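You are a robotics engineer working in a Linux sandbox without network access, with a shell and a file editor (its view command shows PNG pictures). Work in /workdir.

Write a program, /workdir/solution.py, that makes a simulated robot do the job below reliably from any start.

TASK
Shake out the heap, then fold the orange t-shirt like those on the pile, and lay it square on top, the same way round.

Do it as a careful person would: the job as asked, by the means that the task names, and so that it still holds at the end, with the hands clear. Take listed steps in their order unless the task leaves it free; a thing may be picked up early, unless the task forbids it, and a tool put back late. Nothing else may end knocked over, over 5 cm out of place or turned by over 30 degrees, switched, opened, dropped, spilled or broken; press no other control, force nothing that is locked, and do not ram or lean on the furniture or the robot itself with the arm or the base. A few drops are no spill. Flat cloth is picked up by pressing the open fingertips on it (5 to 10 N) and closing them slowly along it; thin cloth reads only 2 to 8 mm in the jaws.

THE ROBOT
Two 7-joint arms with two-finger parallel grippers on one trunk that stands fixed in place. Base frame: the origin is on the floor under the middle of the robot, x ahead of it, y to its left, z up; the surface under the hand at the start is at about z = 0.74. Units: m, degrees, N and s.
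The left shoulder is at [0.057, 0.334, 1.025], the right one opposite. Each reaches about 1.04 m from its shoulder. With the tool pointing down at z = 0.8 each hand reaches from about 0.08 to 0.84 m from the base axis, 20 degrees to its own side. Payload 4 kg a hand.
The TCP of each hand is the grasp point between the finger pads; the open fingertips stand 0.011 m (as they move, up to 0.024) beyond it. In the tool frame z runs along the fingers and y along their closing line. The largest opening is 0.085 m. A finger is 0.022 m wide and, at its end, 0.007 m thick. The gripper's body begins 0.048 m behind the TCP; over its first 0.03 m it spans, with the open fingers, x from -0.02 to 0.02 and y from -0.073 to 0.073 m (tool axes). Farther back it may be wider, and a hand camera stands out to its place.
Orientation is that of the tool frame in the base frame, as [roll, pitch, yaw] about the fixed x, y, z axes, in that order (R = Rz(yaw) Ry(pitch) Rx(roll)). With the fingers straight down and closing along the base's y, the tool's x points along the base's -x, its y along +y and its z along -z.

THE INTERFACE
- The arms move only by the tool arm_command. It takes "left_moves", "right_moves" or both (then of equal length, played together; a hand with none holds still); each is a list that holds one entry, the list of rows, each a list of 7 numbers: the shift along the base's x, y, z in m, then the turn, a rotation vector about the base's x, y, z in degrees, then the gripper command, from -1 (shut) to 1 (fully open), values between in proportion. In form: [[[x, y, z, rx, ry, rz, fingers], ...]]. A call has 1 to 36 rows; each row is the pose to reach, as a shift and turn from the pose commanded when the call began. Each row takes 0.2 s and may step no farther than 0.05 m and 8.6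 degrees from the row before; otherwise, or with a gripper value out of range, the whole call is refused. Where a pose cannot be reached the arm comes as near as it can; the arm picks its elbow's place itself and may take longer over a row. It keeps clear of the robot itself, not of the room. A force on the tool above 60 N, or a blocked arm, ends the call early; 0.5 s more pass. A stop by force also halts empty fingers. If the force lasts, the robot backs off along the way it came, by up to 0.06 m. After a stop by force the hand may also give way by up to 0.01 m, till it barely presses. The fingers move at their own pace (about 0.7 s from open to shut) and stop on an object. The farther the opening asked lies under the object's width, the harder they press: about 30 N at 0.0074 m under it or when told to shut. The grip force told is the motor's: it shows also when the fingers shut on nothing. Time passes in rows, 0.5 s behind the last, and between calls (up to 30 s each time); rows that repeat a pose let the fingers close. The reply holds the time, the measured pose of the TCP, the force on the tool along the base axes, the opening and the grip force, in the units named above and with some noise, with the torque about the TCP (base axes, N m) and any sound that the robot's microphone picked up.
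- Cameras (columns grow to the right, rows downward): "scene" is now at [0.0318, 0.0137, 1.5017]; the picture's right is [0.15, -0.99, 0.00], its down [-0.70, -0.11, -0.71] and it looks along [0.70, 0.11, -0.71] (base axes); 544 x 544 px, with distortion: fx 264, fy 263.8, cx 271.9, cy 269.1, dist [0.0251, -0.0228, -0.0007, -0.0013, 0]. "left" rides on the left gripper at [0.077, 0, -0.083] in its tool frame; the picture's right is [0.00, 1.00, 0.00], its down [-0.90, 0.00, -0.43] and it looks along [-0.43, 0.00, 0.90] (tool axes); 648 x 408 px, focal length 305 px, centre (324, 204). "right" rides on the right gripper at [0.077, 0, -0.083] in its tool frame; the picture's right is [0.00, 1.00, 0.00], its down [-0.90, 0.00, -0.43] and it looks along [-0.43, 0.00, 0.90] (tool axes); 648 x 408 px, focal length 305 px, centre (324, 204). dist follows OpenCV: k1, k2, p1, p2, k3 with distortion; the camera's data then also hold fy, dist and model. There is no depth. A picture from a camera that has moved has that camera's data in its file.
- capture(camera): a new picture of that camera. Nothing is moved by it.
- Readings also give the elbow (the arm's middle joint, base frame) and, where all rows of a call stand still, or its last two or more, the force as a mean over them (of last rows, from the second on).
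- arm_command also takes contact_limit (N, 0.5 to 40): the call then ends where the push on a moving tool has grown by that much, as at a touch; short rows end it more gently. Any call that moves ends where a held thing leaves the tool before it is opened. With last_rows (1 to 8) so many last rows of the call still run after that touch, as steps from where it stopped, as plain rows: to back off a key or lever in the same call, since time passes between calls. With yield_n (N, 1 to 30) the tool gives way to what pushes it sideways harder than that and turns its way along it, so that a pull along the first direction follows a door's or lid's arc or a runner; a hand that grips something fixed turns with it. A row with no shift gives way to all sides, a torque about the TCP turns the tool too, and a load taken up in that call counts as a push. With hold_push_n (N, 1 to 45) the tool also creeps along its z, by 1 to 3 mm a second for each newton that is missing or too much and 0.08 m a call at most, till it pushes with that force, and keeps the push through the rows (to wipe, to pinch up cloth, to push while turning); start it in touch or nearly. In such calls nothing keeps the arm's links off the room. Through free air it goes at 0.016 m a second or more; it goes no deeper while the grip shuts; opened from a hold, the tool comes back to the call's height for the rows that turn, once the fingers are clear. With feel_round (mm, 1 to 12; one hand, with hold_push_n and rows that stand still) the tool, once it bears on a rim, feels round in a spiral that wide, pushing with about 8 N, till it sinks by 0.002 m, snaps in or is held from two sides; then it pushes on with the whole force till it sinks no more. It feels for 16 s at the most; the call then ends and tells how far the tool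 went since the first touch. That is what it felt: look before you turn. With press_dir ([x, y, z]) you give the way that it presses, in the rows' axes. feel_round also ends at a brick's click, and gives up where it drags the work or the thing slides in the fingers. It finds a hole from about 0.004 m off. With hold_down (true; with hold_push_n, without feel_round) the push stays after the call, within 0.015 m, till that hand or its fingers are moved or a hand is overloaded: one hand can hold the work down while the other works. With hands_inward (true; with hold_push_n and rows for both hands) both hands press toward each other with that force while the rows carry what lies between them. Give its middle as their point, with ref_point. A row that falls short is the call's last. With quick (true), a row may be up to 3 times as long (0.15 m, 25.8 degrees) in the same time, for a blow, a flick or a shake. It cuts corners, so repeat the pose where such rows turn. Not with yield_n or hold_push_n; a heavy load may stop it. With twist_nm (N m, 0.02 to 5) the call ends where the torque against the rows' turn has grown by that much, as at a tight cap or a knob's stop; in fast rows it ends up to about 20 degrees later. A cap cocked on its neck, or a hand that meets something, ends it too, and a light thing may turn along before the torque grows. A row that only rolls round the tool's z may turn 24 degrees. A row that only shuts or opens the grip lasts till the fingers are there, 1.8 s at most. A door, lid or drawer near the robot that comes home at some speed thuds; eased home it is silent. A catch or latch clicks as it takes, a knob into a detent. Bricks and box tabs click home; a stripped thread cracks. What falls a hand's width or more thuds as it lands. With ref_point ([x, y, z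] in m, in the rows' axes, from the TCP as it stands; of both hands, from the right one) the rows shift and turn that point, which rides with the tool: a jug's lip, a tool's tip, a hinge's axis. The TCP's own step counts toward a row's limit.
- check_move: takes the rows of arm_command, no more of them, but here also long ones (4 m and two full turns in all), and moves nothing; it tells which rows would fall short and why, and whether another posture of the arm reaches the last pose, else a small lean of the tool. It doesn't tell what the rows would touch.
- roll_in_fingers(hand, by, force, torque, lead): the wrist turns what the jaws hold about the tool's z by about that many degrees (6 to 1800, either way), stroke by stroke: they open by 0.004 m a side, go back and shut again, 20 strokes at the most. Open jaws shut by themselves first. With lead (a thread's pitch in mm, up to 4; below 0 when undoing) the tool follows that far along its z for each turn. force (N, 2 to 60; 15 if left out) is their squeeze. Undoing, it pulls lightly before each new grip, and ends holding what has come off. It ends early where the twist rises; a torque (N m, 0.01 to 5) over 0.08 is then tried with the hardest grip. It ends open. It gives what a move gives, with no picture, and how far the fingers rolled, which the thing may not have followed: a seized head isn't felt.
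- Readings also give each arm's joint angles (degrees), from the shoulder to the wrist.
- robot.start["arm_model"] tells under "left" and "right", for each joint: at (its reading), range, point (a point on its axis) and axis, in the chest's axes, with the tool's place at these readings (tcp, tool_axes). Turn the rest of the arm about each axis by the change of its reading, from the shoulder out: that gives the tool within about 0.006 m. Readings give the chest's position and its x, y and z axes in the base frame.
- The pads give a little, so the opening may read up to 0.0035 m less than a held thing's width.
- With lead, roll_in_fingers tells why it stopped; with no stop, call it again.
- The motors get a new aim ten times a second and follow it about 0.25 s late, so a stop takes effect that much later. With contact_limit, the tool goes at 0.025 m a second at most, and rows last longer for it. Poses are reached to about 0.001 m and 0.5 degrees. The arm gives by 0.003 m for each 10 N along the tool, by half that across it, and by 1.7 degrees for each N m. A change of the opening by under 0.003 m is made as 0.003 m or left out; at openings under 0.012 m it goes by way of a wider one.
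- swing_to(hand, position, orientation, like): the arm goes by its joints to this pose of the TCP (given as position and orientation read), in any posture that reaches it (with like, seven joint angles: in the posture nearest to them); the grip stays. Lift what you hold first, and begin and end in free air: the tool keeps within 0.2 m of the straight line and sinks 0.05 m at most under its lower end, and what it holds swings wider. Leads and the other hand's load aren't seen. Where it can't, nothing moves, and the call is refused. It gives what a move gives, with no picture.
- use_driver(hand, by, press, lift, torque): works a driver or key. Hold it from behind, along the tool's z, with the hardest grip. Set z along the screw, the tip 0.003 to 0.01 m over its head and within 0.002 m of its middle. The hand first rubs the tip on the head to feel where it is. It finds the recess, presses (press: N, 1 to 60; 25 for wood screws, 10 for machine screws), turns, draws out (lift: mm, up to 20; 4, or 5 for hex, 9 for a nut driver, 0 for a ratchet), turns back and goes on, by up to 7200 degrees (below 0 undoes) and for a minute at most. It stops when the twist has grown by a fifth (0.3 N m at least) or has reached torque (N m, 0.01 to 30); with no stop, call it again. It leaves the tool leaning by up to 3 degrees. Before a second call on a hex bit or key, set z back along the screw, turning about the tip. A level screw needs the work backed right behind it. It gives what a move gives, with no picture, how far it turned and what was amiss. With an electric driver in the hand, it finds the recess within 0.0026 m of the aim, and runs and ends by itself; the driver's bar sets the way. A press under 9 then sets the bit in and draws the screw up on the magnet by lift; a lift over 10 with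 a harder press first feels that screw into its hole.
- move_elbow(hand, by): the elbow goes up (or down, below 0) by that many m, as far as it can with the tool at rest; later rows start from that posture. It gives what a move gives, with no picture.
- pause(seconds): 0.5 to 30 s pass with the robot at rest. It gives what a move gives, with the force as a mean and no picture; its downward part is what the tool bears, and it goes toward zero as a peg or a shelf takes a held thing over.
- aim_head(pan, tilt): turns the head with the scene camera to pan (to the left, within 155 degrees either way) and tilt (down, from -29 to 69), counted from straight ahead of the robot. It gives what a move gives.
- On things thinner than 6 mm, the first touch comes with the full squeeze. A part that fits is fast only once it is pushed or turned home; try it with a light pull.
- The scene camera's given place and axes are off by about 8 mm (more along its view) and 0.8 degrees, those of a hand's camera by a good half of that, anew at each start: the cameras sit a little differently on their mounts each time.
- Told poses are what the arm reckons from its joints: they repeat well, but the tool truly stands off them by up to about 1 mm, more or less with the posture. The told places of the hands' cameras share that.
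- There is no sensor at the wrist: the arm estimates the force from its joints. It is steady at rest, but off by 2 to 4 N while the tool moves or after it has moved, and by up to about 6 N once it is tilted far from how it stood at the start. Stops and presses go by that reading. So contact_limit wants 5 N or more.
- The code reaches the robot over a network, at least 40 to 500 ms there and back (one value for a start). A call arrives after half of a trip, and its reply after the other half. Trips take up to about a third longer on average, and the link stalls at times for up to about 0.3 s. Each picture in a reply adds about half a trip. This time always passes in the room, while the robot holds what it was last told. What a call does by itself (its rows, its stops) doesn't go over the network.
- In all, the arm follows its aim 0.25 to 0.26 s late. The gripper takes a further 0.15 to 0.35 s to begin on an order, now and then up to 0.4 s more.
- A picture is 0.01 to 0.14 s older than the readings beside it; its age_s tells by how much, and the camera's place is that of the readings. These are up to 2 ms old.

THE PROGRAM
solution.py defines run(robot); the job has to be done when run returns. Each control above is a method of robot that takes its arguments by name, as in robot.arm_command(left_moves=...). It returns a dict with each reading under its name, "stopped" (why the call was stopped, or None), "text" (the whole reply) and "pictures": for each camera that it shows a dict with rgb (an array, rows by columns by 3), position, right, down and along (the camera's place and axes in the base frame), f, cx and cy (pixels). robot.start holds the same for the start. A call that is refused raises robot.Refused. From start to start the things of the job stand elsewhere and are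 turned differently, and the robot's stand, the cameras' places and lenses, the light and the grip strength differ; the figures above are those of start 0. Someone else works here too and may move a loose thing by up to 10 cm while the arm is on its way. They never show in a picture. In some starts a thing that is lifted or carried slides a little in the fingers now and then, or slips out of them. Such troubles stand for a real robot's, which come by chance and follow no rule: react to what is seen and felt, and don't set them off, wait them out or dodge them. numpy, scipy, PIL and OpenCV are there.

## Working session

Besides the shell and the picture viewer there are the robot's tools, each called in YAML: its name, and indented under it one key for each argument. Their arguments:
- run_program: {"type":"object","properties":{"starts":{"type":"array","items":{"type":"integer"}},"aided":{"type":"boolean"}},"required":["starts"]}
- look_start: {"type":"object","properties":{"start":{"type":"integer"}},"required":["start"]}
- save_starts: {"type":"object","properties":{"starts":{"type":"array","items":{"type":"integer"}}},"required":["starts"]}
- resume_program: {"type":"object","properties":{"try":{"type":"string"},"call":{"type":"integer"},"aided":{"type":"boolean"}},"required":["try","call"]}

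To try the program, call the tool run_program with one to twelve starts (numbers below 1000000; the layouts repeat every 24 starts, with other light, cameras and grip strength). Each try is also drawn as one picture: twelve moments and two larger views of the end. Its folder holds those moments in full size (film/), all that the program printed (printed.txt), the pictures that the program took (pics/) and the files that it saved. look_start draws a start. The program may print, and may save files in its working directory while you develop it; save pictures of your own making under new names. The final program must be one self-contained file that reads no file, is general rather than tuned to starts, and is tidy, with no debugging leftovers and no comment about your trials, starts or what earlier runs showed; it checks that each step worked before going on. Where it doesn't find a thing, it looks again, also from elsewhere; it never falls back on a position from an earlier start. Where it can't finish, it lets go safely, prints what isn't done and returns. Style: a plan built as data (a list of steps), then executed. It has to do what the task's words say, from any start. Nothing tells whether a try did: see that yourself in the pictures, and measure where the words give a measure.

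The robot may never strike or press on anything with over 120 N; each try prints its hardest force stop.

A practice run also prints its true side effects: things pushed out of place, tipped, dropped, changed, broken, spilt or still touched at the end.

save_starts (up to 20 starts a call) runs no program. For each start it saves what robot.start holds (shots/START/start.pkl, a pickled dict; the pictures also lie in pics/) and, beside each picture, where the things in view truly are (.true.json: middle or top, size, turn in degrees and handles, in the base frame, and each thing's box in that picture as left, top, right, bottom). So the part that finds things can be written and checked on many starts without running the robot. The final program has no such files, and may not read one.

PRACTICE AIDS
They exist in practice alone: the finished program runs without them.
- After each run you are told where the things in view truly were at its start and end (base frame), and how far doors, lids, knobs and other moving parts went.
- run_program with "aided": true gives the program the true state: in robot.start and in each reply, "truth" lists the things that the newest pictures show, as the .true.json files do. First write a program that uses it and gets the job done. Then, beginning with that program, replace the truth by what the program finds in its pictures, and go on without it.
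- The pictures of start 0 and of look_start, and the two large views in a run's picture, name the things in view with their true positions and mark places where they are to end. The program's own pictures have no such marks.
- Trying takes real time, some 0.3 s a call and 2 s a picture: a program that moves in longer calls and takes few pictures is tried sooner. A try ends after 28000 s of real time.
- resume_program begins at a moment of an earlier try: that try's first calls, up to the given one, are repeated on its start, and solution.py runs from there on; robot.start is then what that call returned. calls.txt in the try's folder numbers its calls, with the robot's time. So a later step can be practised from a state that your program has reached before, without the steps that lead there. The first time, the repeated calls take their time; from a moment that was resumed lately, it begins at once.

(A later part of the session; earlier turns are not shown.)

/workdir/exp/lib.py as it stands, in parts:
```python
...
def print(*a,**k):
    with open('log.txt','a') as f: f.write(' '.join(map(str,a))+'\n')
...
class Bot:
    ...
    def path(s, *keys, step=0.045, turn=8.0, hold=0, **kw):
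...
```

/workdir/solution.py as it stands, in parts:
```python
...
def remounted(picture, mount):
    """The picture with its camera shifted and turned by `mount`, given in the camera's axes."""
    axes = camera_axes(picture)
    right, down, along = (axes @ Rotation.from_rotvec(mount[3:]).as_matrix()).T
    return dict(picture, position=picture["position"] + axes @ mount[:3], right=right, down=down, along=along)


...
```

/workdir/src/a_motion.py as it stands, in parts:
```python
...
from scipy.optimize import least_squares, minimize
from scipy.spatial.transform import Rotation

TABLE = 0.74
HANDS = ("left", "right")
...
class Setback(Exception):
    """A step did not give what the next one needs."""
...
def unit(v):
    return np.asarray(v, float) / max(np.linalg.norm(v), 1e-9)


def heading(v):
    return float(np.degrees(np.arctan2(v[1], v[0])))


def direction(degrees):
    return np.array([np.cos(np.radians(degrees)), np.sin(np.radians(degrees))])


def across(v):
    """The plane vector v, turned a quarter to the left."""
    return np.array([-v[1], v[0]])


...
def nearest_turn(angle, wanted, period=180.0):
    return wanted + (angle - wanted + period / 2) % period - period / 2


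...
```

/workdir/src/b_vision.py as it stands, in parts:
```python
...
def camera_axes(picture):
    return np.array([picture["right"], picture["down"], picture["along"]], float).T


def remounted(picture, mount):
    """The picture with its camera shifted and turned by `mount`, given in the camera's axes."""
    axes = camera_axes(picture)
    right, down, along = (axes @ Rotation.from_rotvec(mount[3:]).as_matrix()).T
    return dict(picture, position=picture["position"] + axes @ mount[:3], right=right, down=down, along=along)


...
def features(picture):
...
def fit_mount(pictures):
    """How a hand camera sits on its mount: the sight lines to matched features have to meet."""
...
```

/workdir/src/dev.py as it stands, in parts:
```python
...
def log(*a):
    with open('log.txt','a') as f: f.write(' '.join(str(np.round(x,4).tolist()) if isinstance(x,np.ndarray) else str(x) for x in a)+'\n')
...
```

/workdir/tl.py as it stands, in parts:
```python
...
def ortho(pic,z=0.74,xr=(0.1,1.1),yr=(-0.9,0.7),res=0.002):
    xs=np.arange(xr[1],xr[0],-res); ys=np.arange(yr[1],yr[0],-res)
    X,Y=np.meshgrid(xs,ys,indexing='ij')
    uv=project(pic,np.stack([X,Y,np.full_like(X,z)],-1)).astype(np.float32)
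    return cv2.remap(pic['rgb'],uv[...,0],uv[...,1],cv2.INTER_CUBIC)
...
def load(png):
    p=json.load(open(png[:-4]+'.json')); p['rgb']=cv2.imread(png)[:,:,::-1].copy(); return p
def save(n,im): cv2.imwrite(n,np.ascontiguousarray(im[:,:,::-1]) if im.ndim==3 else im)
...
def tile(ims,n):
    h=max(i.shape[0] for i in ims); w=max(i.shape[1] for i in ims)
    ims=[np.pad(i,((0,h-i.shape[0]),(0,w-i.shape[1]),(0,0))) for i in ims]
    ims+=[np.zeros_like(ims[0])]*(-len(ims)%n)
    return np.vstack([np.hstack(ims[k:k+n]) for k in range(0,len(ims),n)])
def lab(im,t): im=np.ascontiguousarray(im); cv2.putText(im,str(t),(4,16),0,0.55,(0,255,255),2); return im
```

View /workdir/view/a.png

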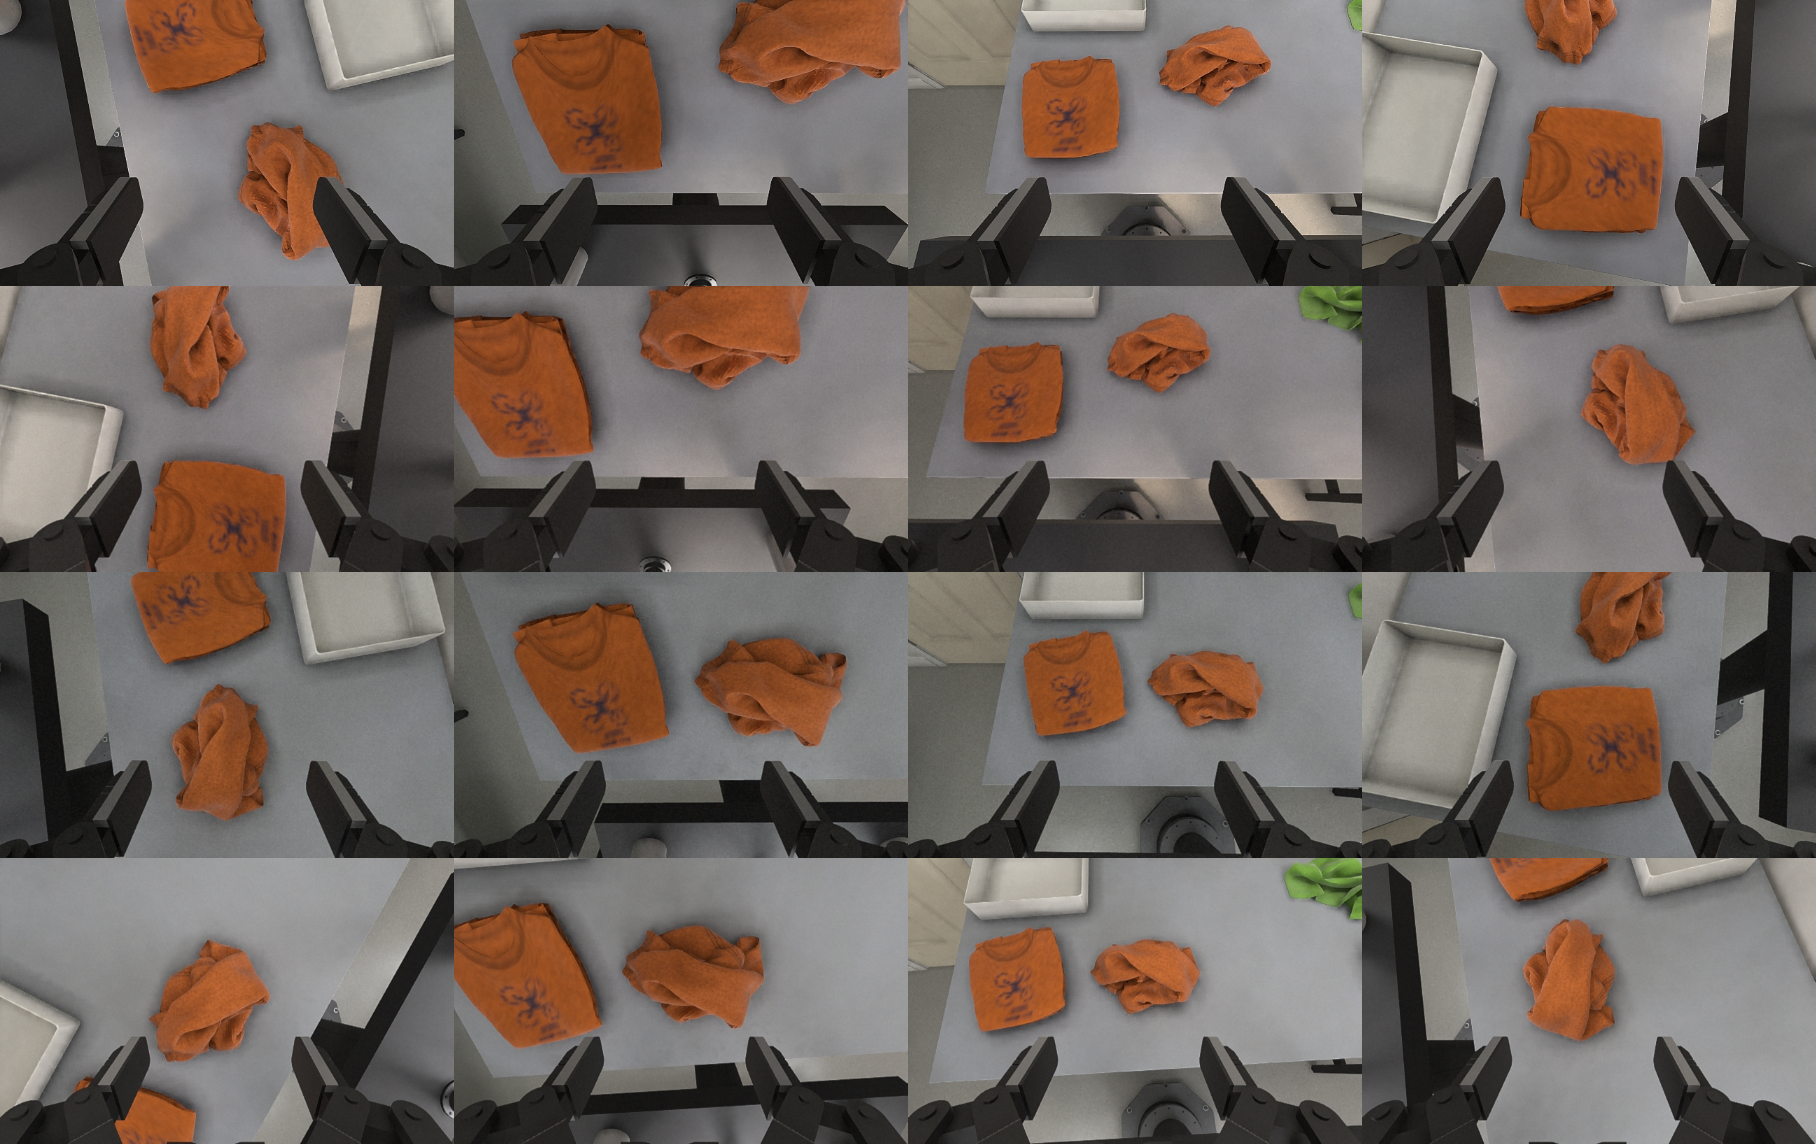

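```bash
cd /workdir; cat > /tmp/v.py <<'EOF'
import sys; sys.path.insert(0,'/workdir')
import tl, pickle
exec(open('src/a_motion.py').read()+open('src/b_vision.py').read())
ims=[]
for s in (1,8,13,19):
    P={h:pickle.load(open(f'runs/008_start{s}/{h}.pkl','rb')) for h in HANDS}
    M={h:fit_mount(P[h])[0] for h in HANDS}
    for cal in (0,1):
        res=[];zs=[]
        for a in P['left']:
            fa=features(a); A=remounted(a,M['left']*cal)
            for b in P['right']:
                fb=features(b); B=remounted(b,M['right']*cal)
                ms=[m for m,n in cv2.BFMatcher().knnMatch(fa[1],fb[1],k=2) if m.distance<0.7*n.distance]
                base=B['position']-A['position']
                if np.linalg.norm(base)<0.08: continue
                for m in ms:
                    u=camera_axes(A)@fa[0][m.queryIdx]; v=camera_axes(B)@fb[0][m.trainIdx]
                    n=unit(np.cross(u,v)); res.append(abs(n@base))
        print(s,cal,len(res),'median miss mm',round(np.median(res)*1000,2))
        os_=[tl.ortho(remounted(p,M[h]*cal),0.778,(0.25,0.75),(0.0,0.55),0.0012) for h in HANDS for p in P[h][1:3]]
        im=np.mean(os_,axis=0).astype(np.uint8)
        T=[t for t in pickle.load(open(f'shots/{s}/start.pkl','rb')).get('truth',[]) or __import__('json').load(open(f'shots/{s}/pics/000_scene.true.json'))['things'] if t['name'].startswith('folded')][0]
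        u=direction(T['yaw']); c=np.array(T['centre'][:2])
        q=np.array([c+a*u*0.1075+b*across(u)*0.122 for a,b in[(1,1),(1,-1),(-1,-1),(-1,1)]])
        cv2.polylines(im,[np.int32(np.c_[(0.55-q[:,1]),(0.75-q[:,0])]/0.0012*16)],True,(0,255,0),1,cv2.LINE_AA,4)
        ims.append(im)
tl.save('view/a.png',tl.tile(ims,4))
EOF
python /tmp/v.py
```

```text
1 0 667 median miss mm 3.71
1 1 667 median miss mm 1.89
8 0 502 median miss mm 2.67
8 1 502 median miss mm 1.43
13 0 757 median miss mm 2.46
13 1 757 median miss mm 1.76
19 0 661 median miss mm 7.88
19 1 661 median miss mm 1.4
```

View /workdir/view/a.png

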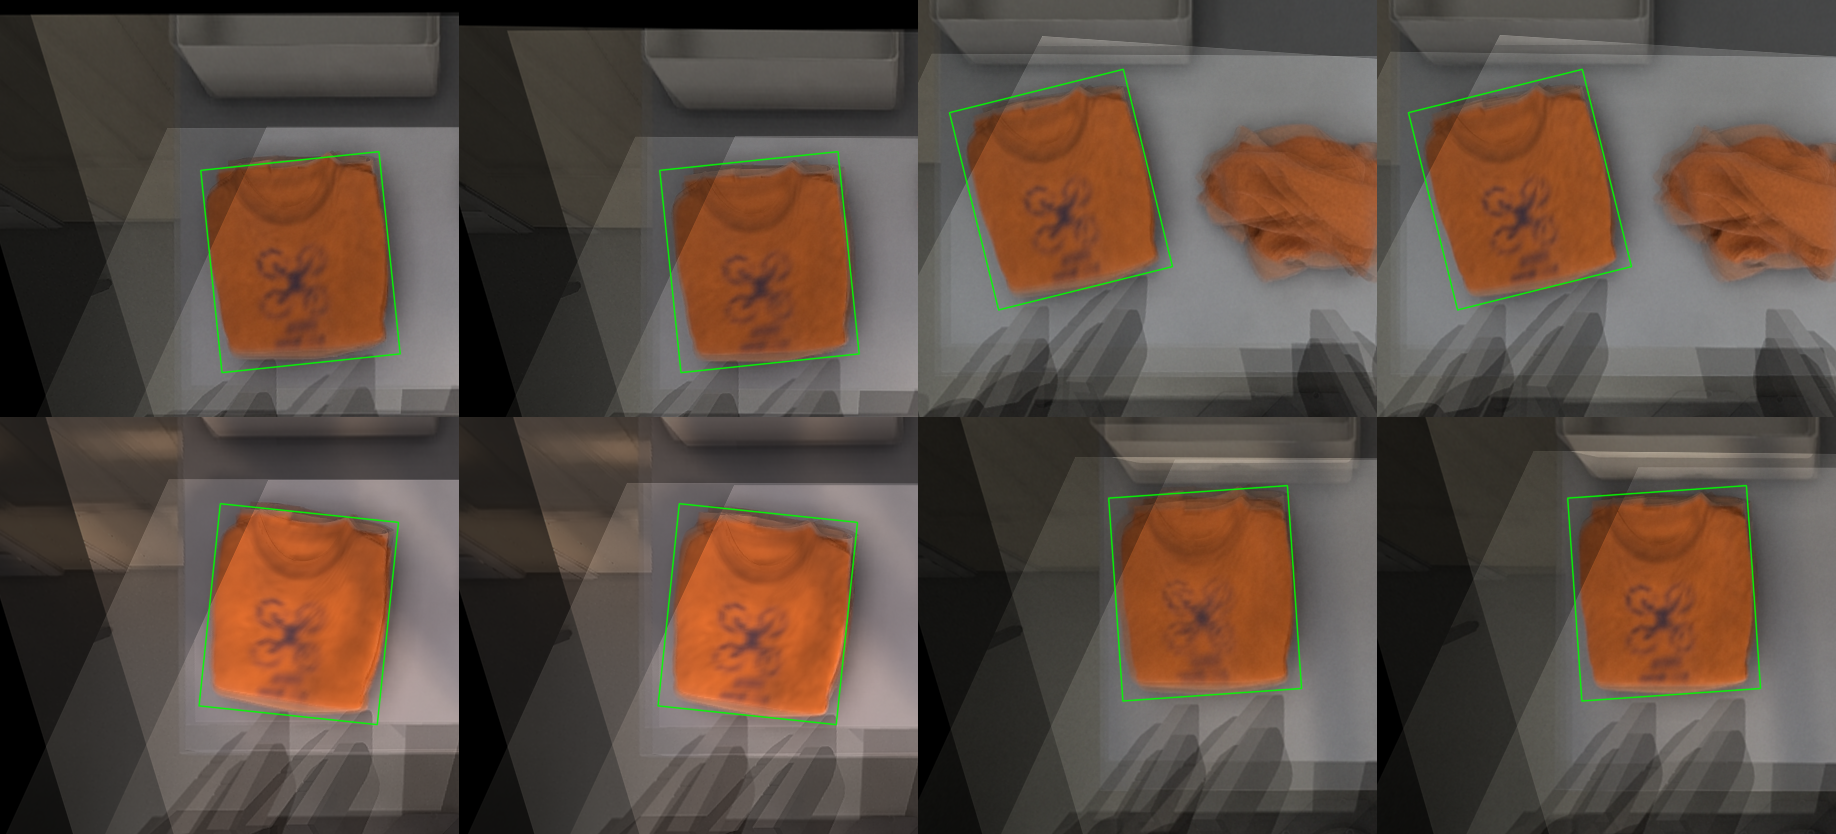

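```bash
cd /workdir/src && cat > b_vision.py <<'EOF'

# ----------------------------------------------------------------- cameras

def project(picture, points):
    offset = np.asarray(points, float) - picture["position"]
    depth = np.maximum(offset @ picture["along"], 1e-3)
    x, y = offset @ picture["right"] / depth, offset @ picture["down"] / depth
    if picture.get("dist") is not None:
        k1, k2, p1, p2, k3 = picture["dist"]
        r2 = np.minimum(x * x + y * y, 2.5)
        radial = 1 + r2 * (k1 + r2 * (k2 + r2 * k3))
        x, y = (x * radial + 2 * p1 * x * y + p2 * (r2 + 2 * x * x),
                y * radial + p1 * (r2 + 2 * y * y) + 2 * p2 * x * y)
    return np.stack([picture["cx"] + picture["f"] * x,
                     picture["cy"] + picture.get("fy", picture["f"]) * y], axis=-1)


def camera_axes(picture):
    return np.array([picture["right"], picture["down"], picture["along"]], float).T


def remounted(picture, mount):
    """The picture with its camera shifted and turned by `mount`, given in the camera's axes."""
    axes = camera_axes(picture)
    right, down, along = (axes @ Rotation.from_rotvec(mount[3:]).as_matrix()).T
    return dict(picture, position=picture["position"] + axes @ mount[:3], right=right, down=down, along=along)


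def unobstructed(picture):
    """The part of a picture that the camera's own open fingers leave free."""
    rows, columns = picture["rgb"].shape[:2]
    free = np.full((rows, columns), 255, np.uint8)
    if picture["camera"] in HANDS:
        finger = np.array([[0, 360], [75, 330], [165, 232], [242, 232], [242, 320], [200, 408], [0, 408]])
        for outline in (finger, finger * [-1, 1] + [columns, 0]):
            cv2.fillPoly(free, [outline], 0)
    return free


class Sheet:
    """A picture redrawn on a plane, with the first axis along the rows and the second along the columns."""

    def __init__(self, picture, origin, first, second, size, cell=0.002):
        self.origin, self.cell = np.asarray(origin, float), cell
        self.basis = np.array([first, second], float)
        grid = np.mgrid[:int(size[0] / cell), :int(size[1] / cell)].transpose(1, 2, 0)
        self.places = self.origin + cell * grid @ self.basis
        pixels = project(picture, self.places).astype(np.float32)
        self.rgb = cv2.remap(picture["rgb"], pixels, None, cv2.INTER_CUBIC)
        self.seen = cv2.remap(unobstructed(picture), pixels, None, cv2.INTER_NEAREST) > 0

    def place(self, pixels):
        """Base-frame places of (column, row) pixels."""
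        return self.origin + self.cell * np.asarray(pixels, float)[..., ::-1] @ self.basis


def top_view(picture, height=0.004, cell=0.002):
    return Sheet(picture, [1.05, 0.7, TABLE + height], [-1, 0, 0], [0, -1, 0], (0.95, 1.5), cell)


def features(picture):
    """Features of the table top, as sight lines in the camera's axes, and their descriptors."""
    sheet = top_view(picture, 0.03, 0.0015)
    grey = cv2.cvtColor(sheet.rgb, cv2.COLOR_RGB2GRAY)
    grey = cv2.convertScaleAbs(grey, alpha=128 / max(grey[sheet.seen].mean(), 1))
    points, codes = cv2.SIFT_create(1200, contrastThreshold=0.012).detectAndCompute(
        cv2.GaussianBlur(grey, (0, 0), 0.8), cv2.erode(sheet.seen.astype(np.uint8), np.ones((15, 15))))
    places = sheet.place(np.array([p.pt for p in points]).reshape(-1, 2) - 0.25)
    rays = (places - picture["position"]) @ camera_axes(picture)
    return rays / np.linalg.norm(rays, axis=1, keepdims=True), codes, places


def fit_mounts(pictures):
    """How the cameras truly sit on their mounts: the sight lines to matched features have to meet."""
    names = sorted({p["camera"] for p in pictures})
    found = [features(p) for p in pictures]
    pairs = []
    for i, (rays_i, codes_i, places_i) in enumerate(found):
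        for j, (rays_j, codes_j, places_j) in enumerate(found[:i]):
            apart = np.linalg.norm(np.subtract(pictures[i]["position"], pictures[j]["position"]))
            if apart > 0.06 and min(len(rays_i), len(rays_j)) >= 2:
                near = (cdist(places_i, places_j) < 0.06).astype(np.uint8)
                matches = cv2.BFMatcher().knnMatch(codes_i, codes_j, k=2, mask=near)
                kept = [m[0] for m in matches if len(m) == 2 and m[0].distance < min(0.65 * m[1].distance, 260)]
                pairs.append((i, j, rays_i[[m.queryIdx for m in kept]], rays_j[[m.trainIdx for m in kept]]))

    def misses(values):
        cameras = [remounted(p, values.reshape(-1, 6)[names.index(p["camera"])]) for p in pictures]
        out = [np.zeros(0)]
        for i, j, rays_i, rays_j in pairs:
            a, b = rays_i @ camera_axes(cameras[i]).T, rays_j @ camera_axes(cameras[j]).T
            base = unit(cameras[j]["position"] - cameras[i]["position"])
            na, nb = np.cross(base, a), np.cross(base, b)
            out.append(np.sum(na * b, axis=1) / np.sqrt(np.sum(na * na + nb * nb, axis=1)) * pictures[i]["f"])
        return np.concatenate(out)

    spread = np.concatenate([np.repeat([0.005, 0.008], 3) * (1 if n in HANDS else 1.7) for n in names])
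    values = np.zeros(len(spread))
    for limit in (16.0, 3.0, 1.2):
        good = np.abs(misses(values)) < limit
        values = least_squares(lambda v: np.concatenate([misses(v)[good], 0.4 * v / spread]), values,
                               x_scale=spread, loss="soft_l1", f_scale=0.5).x
    return dict(zip(names, values.reshape(-1, 6))), int(good.sum())

EOF
sed -i 's/^from scipy.spatial.transform import Rotation/from scipy.spatial.distance import cdist\nfrom scipy.spatial.transform import Rotation/' a_motion.py
cd ..; cat > /tmp/v.py <<'EOF'
import sys,time; sys.path.insert(0,'/workdir')
import tl, pickle, json
exec(open('src/a_motion.py').read()+open('src/b_vision.py').read())
ims=[]
for s in (1,8,13,19):
    P={h:[dict(p,camera=h) for p in pickle.load(open(f'runs/008_start{s}/{h}.pkl','rb'))] for h in HANDS}
    H=dict(tl.load(f'runs/008_start{s}/pics/000_scene.png'),camera='scene')
    t=time.time(); M,n=fit_mounts(P['left']+P['right']+[H]); print(s,n,time.time()-t); 
    for k in M: print('  ',k,np.round(M[k]*1000,1))
    for cal in (0,1):
        a=tl.ortho(remounted(H,M['scene']*cal),0.76,(0.2,0.9),(-0.7,0.55),0.0015)
        b=tl.ortho(remounted(P['right'][2],M['right']*cal),0.76,(0.2,0.9),(-0.7,0.55),0.0015)
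        a=a[...,0]-a[...,2]/2.;b=b[...,0]-b[...,2]/2.
        ims.append(np.clip(np.dstack([a/a.mean(),b/b.mean(),b/b.mean()])*70,0,255).astype(np.uint8))
tl.save('view/a.png',tl.tile(ims,2))
EOF
python /tmp/v.py
```

```text
1 1082 2.0834672451019287
   left [ 0.5  5.3 14.9  0.1 -3.1  1.1]
   right [  8.    4.5   9.9  -7.4 -11.2  -2.7]
   scene [  0.8   2.1  13.3 -12.3   0.7  -9.8]
8 867 1.6150405406951904
   left [-0.2 -2.9  2.8 -3.9 -4.2  0.2]
   right [ 2.8 -2.1 -7.3 -9.3  4.9  1.1]
   scene [ -1.3  -2.4  -5.2  -8.7  -3.7 -11.3]
13 1370 1.6774489879608154
   left [-3.4  4.5  8.   3.4  7.   2.5]
   right [ 5.7  2.8  3.9 -4.8 -0.  -0.1]
   scene [  4.6  -2.7 -11.5  15.6  -5.5  -8.6]
19 1275 1.6034350395202637
   left [ 1.4 -0.8 -7.3  2.5 -0.3  1.7]
   right [ 1.7  3.8  9.3 -2.9 -5.4  1.4]
   scene [  1.6  12.  -17.1   7.3   9.5   9.1]
```

View /workdir/view/a.png

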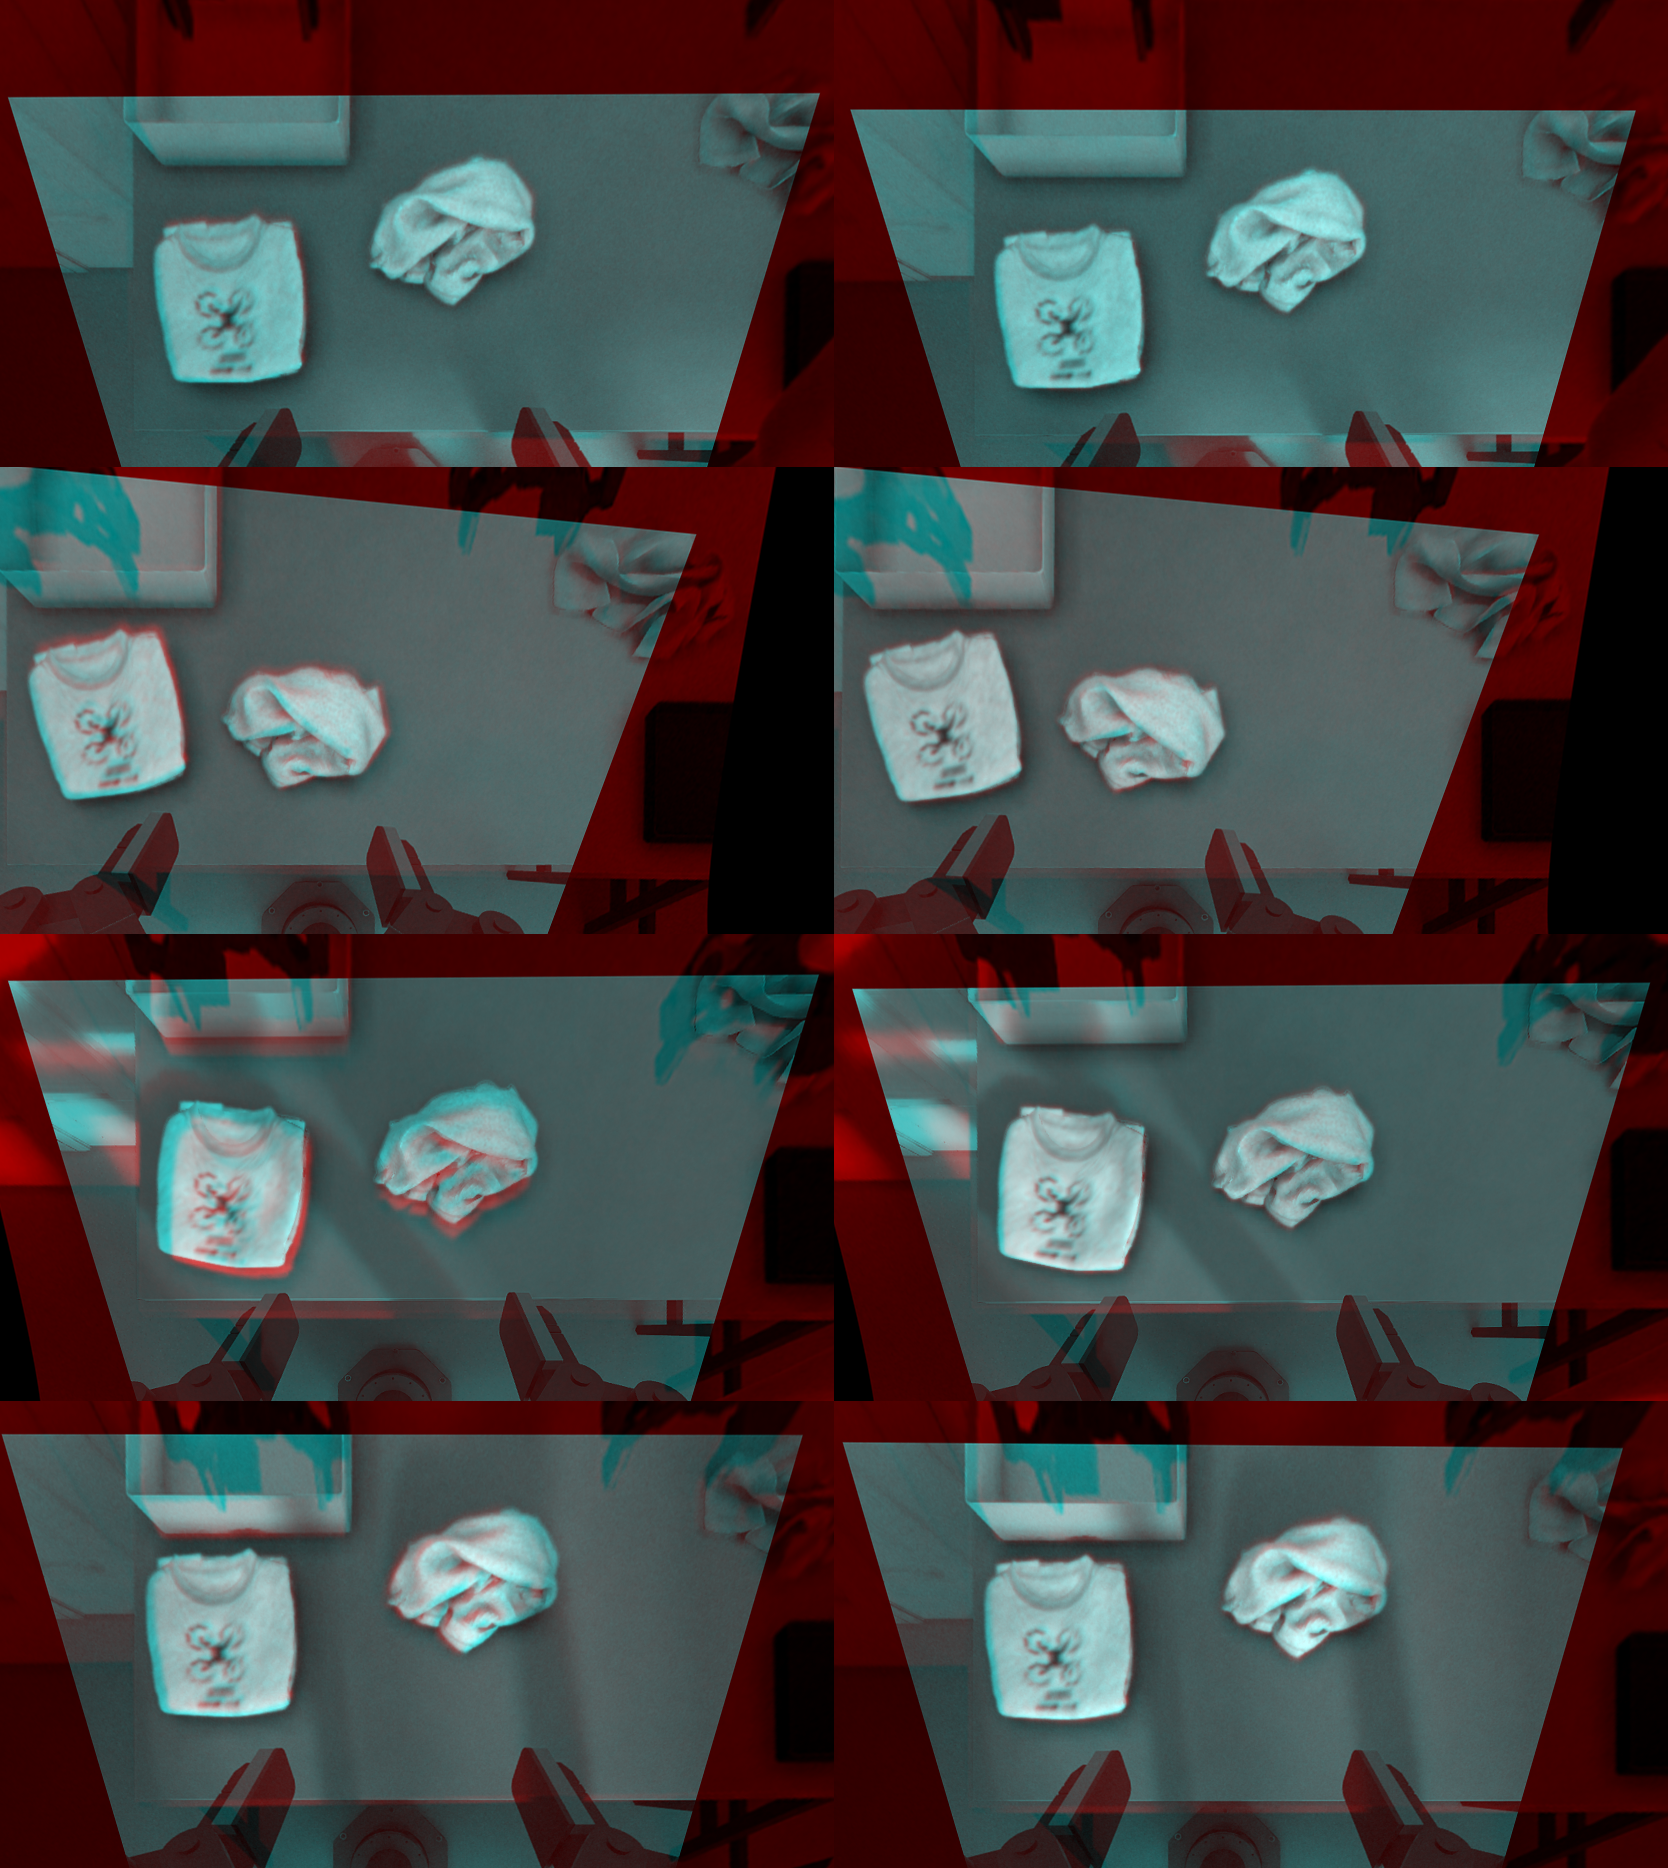

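```bash
cd /workdir/src && sed -i 's/    return dict(zip(names, values.reshape(-1, 6))), int(good.sum())/    return dict(zip(names, values.reshape(-1, 6))), int(good.sum())/' b_vision.py && python - <<'EOF'
s=open('b_vision.py').read()
s=s.replace('''            cv2.fillPoly(free, [outline], 0)
    return free
''','''            cv2.fillPoly(free, [outline], 0)
    for joint in picture.get("arm_points", ()):
        depth = (joint - picture["position"]) @ picture["along"]
        if depth > 0.08:
            cv2.circle(free, np.int32(project(picture, joint)).tolist(), int(0.05 * picture["f"] / depth), 0, -1)
    return free
''').replace("that the camera's own open fingers leave free","that the robot's own fingers and arms leave free")
open('b_vision.py','w').write(s)
EOF
cat > c_find.py <<'EOF'

# ------------------------------------------------------------------ finding

def orangeness(sheet):
    red, green, blue = cv2.split(cv2.GaussianBlur(sheet.rgb.astype(np.float32), (0, 0), 0.7))
    return (2 * red - green - blue) / (red + green + blue + 10)


class Patch:
    """One connected piece of orange cloth on a sheet."""

    def __init__(self, sheet, contour):
        self.sheet = sheet
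        self.mask = cv2.drawContours(np.zeros(sheet.seen.shape, np.uint8), [contour], 0, 1, -1) > 0
        self.outline = sheet.place(contour[:, 0])[:, :2]
        self.points = sheet.places[self.mask][:, :2]
        self.centre = self.points.mean(axis=0)
        self.area = len(self.points) * sheet.cell ** 2

    def print_points(self):
        """Where the dark print shows on the cloth."""
        tone, green = orangeness(self.sheet), self.sheet.rgb[..., 1]
        bare = ~self.mask | ~self.sheet.seen | ((tone < 0.2) & (green > np.median(green[self.mask])))
        inner = cv2.distanceTransform(np.uint8(~bare), cv2.DIST_L2, 3) * self.sheet.cell > 0.012
        return self.sheet.places[inner & (tone < 0.68 * np.median(tone[self.mask]))][:, :2]

    def shows_print(self):
        return len(self.print_points()) * self.sheet.cell ** 2 > 0.0007

    def tip(self, near, outward, within):
        """The outline's outermost point near a place, and the way that the cloth points there."""
        close = self.outline[np.linalg.norm(self.outline - near, axis=1) < within]
        if not len(close):
            raise Setback("the cloth's tip is not where it was seen")
        reach = close @ outward
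        tip = close[reach > reach.max() - 0.002].mean(axis=0)
        behind = self.points[np.linalg.norm(self.points - tip, axis=1) < 0.035]
        return tip, unit(tip - behind.mean(axis=0)) if len(behind) else outward


def patches(sheet, without=None, least=0.004, sever=0.004):
    """The orange pieces on a sheet, largest first; bridges thinner than `sever` are cut."""
    mask = (orangeness(sheet) > 0.33) & sheet.seen
    if without is not None:
        mask &= without.outside(sheet.places[..., :2]) > 0.012
    disc = cv2.getStructuringElement(cv2.MORPH_ELLIPSE, (int(sever / sheet.cell) | 1,) * 2)
    contours, _ = cv2.findContours(cv2.morphologyEx(np.uint8(mask), cv2.MORPH_OPEN, disc),
                                   cv2.RETR_EXTERNAL, cv2.CHAIN_APPROX_NONE)
    contours = [c for c in contours if cv2.contourArea(c) * sheet.cell ** 2 > least]
    return [Patch(sheet, c) for c in sorted(contours, key=cv2.contourArea, reverse=True)]


class Box:
    """A rectangle on the table; `up` runs along its length."""

    def __init__(self, centre, up, width, length):
        self.centre, self.up, self.left = np.asarray(centre, float), up, across(up)
        self.width, self.length = width, length

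    def at(self, up, left):
        return self.centre + up * self.up + left * self.left

    def corners(self):
        return np.array([self.at(a * self.length / 2, b * self.width / 2) for a in (1, -1) for b in (1, -1)])

    def outside(self, points):
        """How far the points lie outside (below 0: inside)."""
        offset = points - self.centre
        return np.maximum(np.abs(offset @ self.up) - self.length / 2, np.abs(offset @ self.left) - self.width / 2)


def fit_box(patch, up):
    """The rectangle that the outline follows, with its length about along `up`."""
    angle = nearest_turn(cv2.minAreaRect(np.float32(patch.outline))[2], heading(up), 90.0)
    sides = [np.ptp(np.percentile(patch.points @ direction(angle + a), [1, 99])) for a in (90, 0)]

    def box(v):
        return Box(v[:2], direction(np.degrees(v[2])), v[3], v[4])

    return box(least_squares(lambda v: box(v).outside(patch.outline), [*patch.centre, np.radians(angle), *sides],
                             loss="cauchy", f_scale=0.005).x)


def find_pile(picture, near=None):
    """The folded shirts: a full rectangle with the print on top. Its `up` points to the collar."""
    sheet = top_view(picture, PILE_HEIGHT - 0.008)
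    for sever in (0.01, 0.08, 0.13):
        found = []
        for patch in patches(sheet, least=0.03, sever=sever):
            if patch.area < 0.07 and patch.shows_print() and (near is None or np.linalg.norm(patch.centre - near) < 0.15):
                marks = patch.print_points()
                middle = np.median(marks, axis=0)
                marks = marks[np.linalg.norm(marks - middle, axis=1) < 0.1]
                box = fit_box(patch, unit(patch.centre - marks.mean(axis=0)))
                found.append((np.mean(np.abs(box.outside(patch.outline))), box))
        if found and min(f[0] for f in found) < 0.007:
            return min(found, key=lambda f: f[0])[1]
    return None


def find_front_edge(picture, pile):
    """The x of the table's front edge: the last long straight change of colour before the pile."""
    first = 0.19
    sheet = Sheet(picture, [first, pile.centre[1] - 0.6, TABLE], [1, 0, 0], [0, 1, 0],
                  (pile.corners()[:, 0].min() - first, 0.7))
    light = np.log(cv2.blur(sheet.rgb.astype(np.float32), (9, 1)) + 10)
    change = np.percentile(np.abs(light[4:] - light[:-4]).sum(axis=2), 60, axis=1)
    last = np.flatnonzero(change > 0.5 * change.max())[-1]
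    return first + sheet.cell * (2 + max(last - 6, 0) + np.argmax(change[max(last - 6, 0):last + 1]))

EOF
sed -i 's/^TABLE = 0.74/TABLE = 0.74\nPILE_HEIGHT = 0.041/' a_motion.py
cd ..; cat > /tmp/v.py <<'EOF'
import sys,time; sys.path.insert(0,'/workdir')
import tl, pickle, json
exec(''.join(open(f'src/{n}.py').read() for n in('a_motion','b_vision','c_find')))
ims=[]
for s in range(24):
    H=dict(tl.load(f'shots/{s}/pics/000_scene.png'),camera='scene')
    T=[t for t in json.load(open(f'shots/{s}/pics/000_scene.true.json'))['things'] if t['name'].startswith('folded')][0]
    b=find_pile(H)
    if b is None: print(s,None); continue
    f=find_front_edge(H,b)
    ps=patches(top_view(H,0.03))
    print(s,np.round(b.centre-T['centre'][:2],3),round(heading(b.up)-T['yaw']-90,1),round(b.width,3),round(b.length,3),'f',round(f,3),[(round(p.area,3),len(p.print_points())*4) for p in ps])
    im=tl.ortho(H,0.74,(0.1,0.8),(-0.5,0.6),0.004); cv2.line(im,(0,int((0.8-f)/0.004)),(60,int((0.8-f)/0.004)),(0,255,0)); ims.append(tl.lab(im,s))
tl.save('view/a.png',tl.tile(ims,6))
EOF
python /tmp/v.py
```

```text
0 None
1 None
2 None
3 None
4 None
5 None
6 None
7 None
8 None
9 None
10 None
11 None
12 None
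13 None
14 None
15 None
16 None
17 None
18 None
19 None
20 None
21 None
22 None
23 NoneTraceback (most recent call last):
  File "/tmp/v.py", line 14, in <module>
    tl.save('view/a.png',tl.tile(ims,6))
                         ~~~~~~~^^^^^^^
  File "/workdir/tl.py", line 32, in tile
    h=max(i.shape[0] for i in ims); w=max(i.shape[1] for i in ims)
ValueError: max() iterable argument is empty
```

View /workdir/view/a.png

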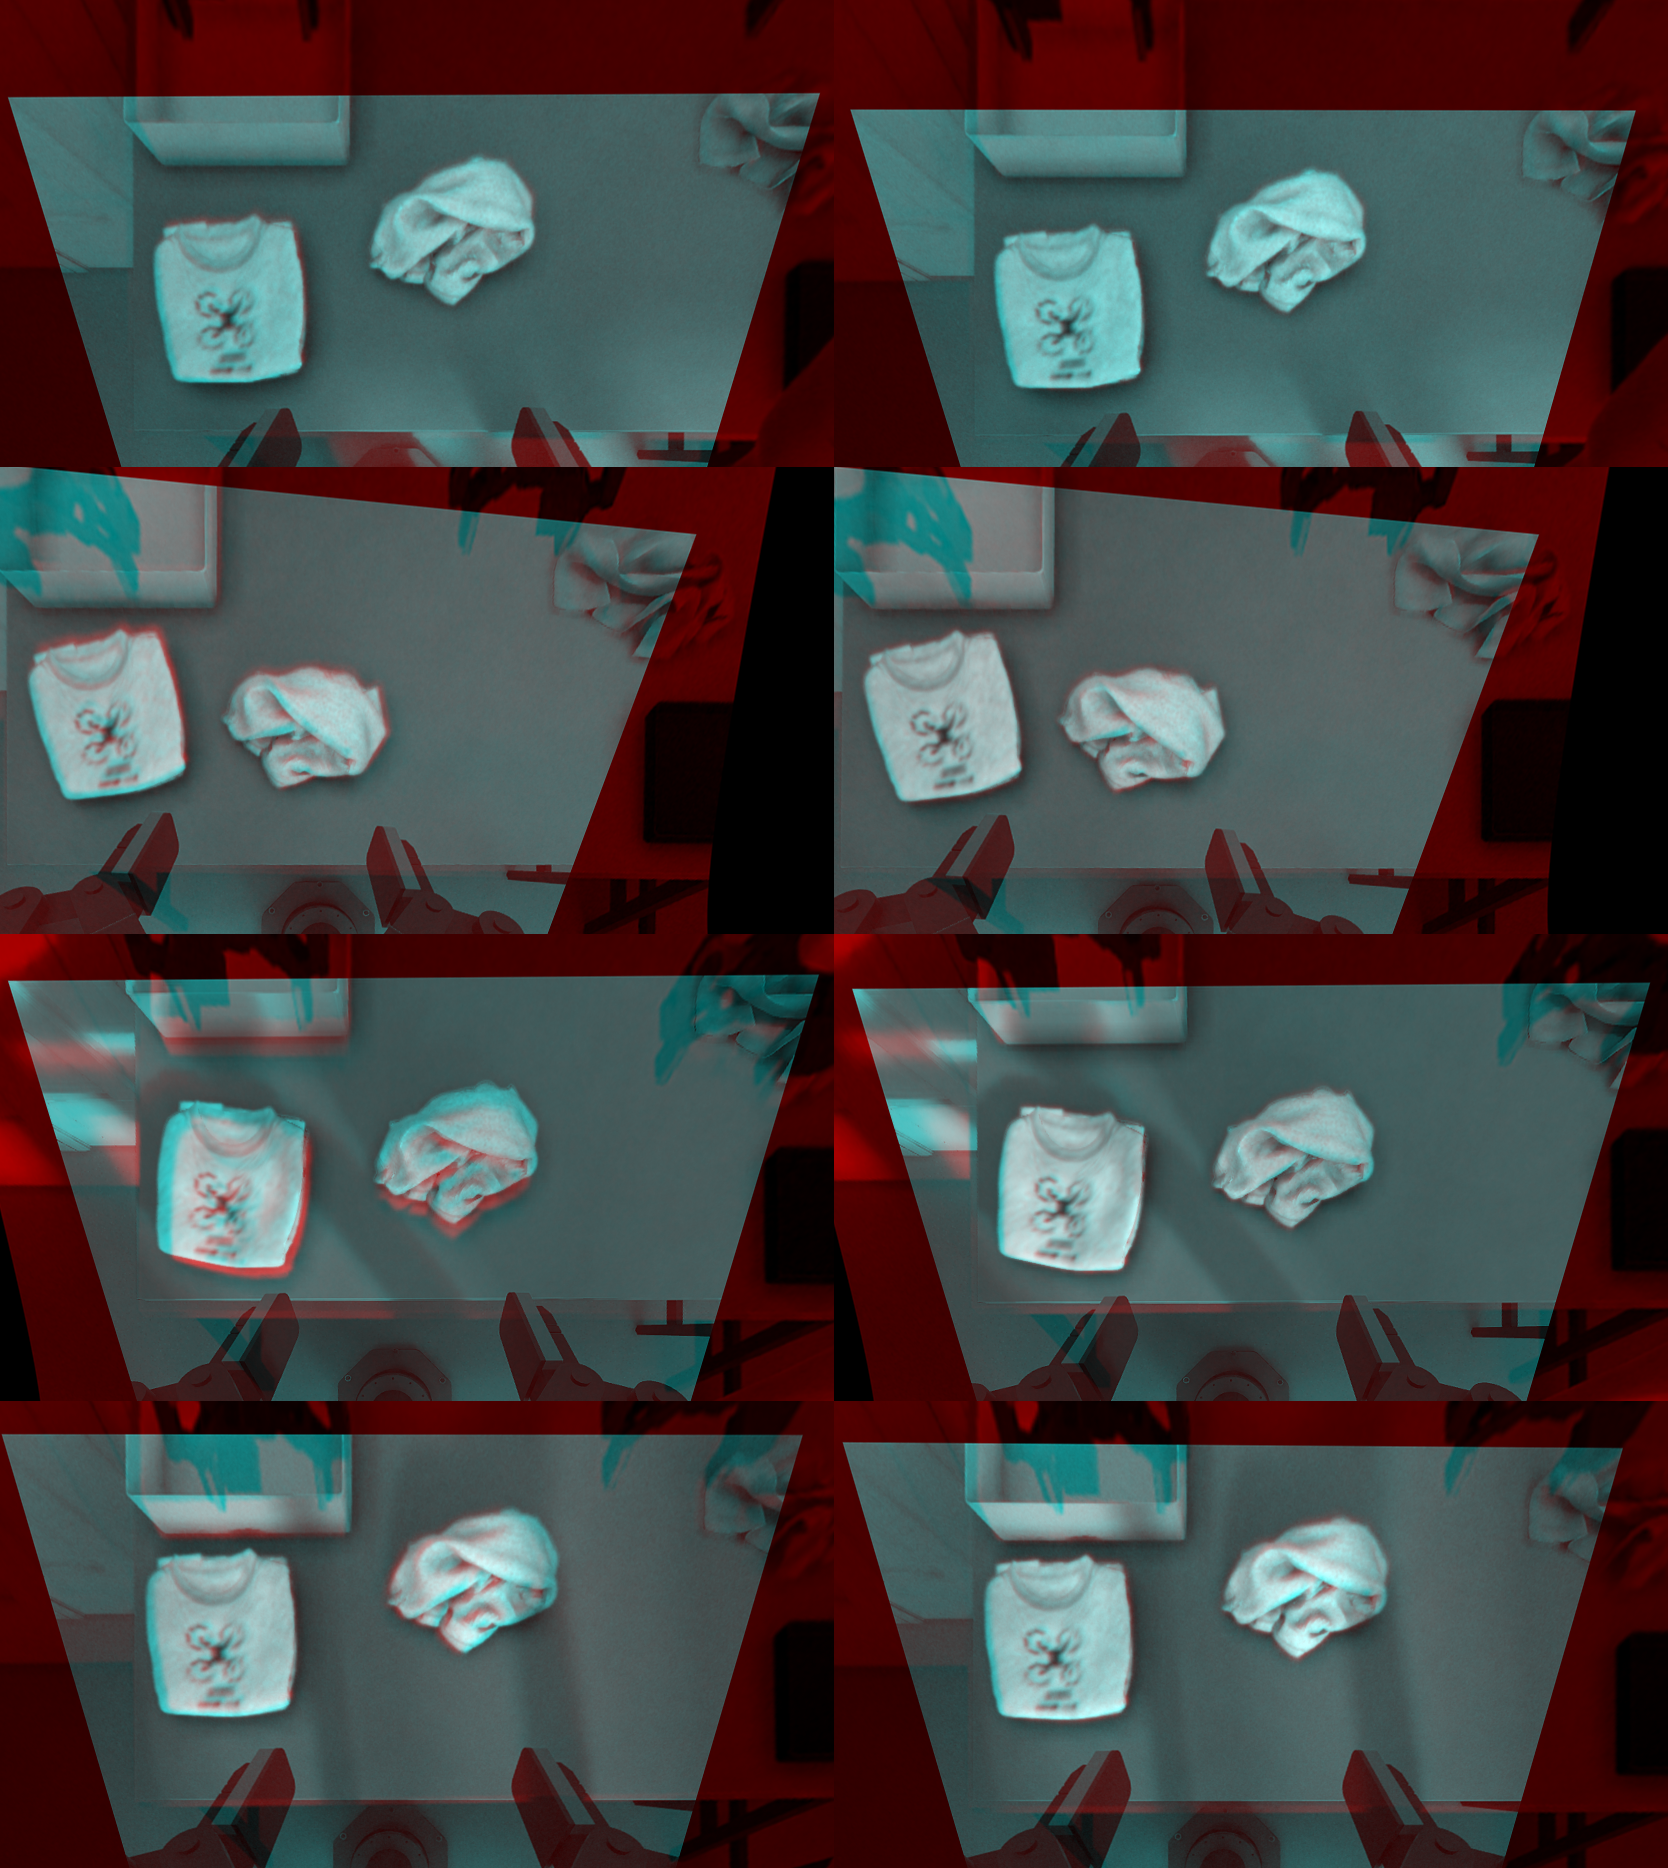

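```bash
cd /workdir; cat > /tmp/w.py <<'EOF'
import sys,time; sys.path.insert(0,'/workdir')
import tl, pickle, json
exec(''.join(open(f'src/{n}.py').read() for n in('a_motion','b_vision','c_find')))
for s in range(0,24,3):
    H=dict(tl.load(f'shots/{s}/pics/000_scene.png'),camera='scene')
    sh=top_view(H,0.033); t=orangeness(sh)
    for p in patches(sh,least=0.02,sever=0.01):
        inner=cv2.distanceTransform(np.uint8(p.mask),cv2.DIST_L2,3)>6
        m=np.median(t[p.mask]); rgb=cv2.GaussianBlur(sh.rgb.astype(float),(0,0),0.7); br=(rgb[...,2]+5)/(rgb[...,0]+5)
        print(s,round(p.area,3),len(p.print_points())*4,np.median(sh.rgb[p.mask],axis=0),round(m,2),np.round(np.percentile(t[inner]/m,[0.3,1,3,6,10]),2),np.round(np.percentile(br[inner]/np.median(br[inner]),[99.7,99,97,94,90]),2))
EOF
python /tmp/w.py
```

```text
0 0.049 440 [148.  78.  38.] 0.66 [0.49 0.67 0.8  0.86 0.91] [2.27 1.76 1.47 1.33 1.22]
0 0.034 0 [144.  80.  44.] 0.62 [0.76 0.8  0.85 0.88 0.91] [1.44 1.37 1.28 1.22 1.17]
3 0.044 432 [121.  64.  33.] 0.65 [0.49 0.66 0.79 0.85 0.9 ] [2.25 1.8  1.49 1.35 1.23]
3 0.03 0 [128.  70.  41.] 0.6 [0.75 0.79 0.83 0.87 0.91] [1.44 1.37 1.3  1.22 1.17]
6 0.047 300 [147.  74.  36.] 0.69 [0.53 0.71 0.82 0.88 0.92] [2.22 1.71 1.44 1.3  1.2 ]
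6 0.033 0 [162.  83.  45.] 0.65 [0.81 0.84 0.87 0.89 0.92] [1.37 1.32 1.27 1.23 1.18]
9 0.045 396 [150.  81.  41.] 0.64 [0.47 0.67 0.79 0.86 0.91] [2.29 1.77 1.47 1.32 1.21]
9 0.03 0 [158.  90.  51.] 0.58 [0.75 0.8  0.85 0.88 0.91] [1.42 1.35 1.27 1.22 1.17]
12 0.047 384 [123.  64.  29.] 0.68 [0.49 0.68 0.8  0.86 0.91] [2.33 1.79 1.5  1.34 1.24]
12 0.031 0 [131.  71.  36.] 0.64 [0.79 0.82 0.86 0.89 0.92] [1.41 1.35 1.29 1.22 1.17]
15 0.046 448 [102.  52.  23.] 0.69 [0.43 0.65 0.79 0.85 0.9 ] [2.62 1.89 1.54 1.38 1.26]
15 0.032 0 [116.  64.  34.] 0.62 [0.76 0.8  0.84 0.87 0.9 ] [1.44 1.38 1.3  1.25 1.19]
18 0.044 404 [168.  88.  42.] 0.67 [0.46 0.65 0.79 0.85 0.9 ] [2.44 1.86 1.53 1.36 1.24]
18 0.031 0 [163.  91.  51.] 0.61 [0.81 0.83 0.87 0.9  0.92] [1.35 1.31 1.24 1.21 1.17]
21 0.047 380 [170.  90.  48.] 0.64 [0.48 0.68 0.81 0.87 0.91] [2.22 1.71 1.42 1.29 1.19]
21 0.033 0 [152.  83.  48.] 0.61 [0.79 0.81 0.86 0.9  0.92] [1.36 1.33 1.25 1.19 1.14]
```

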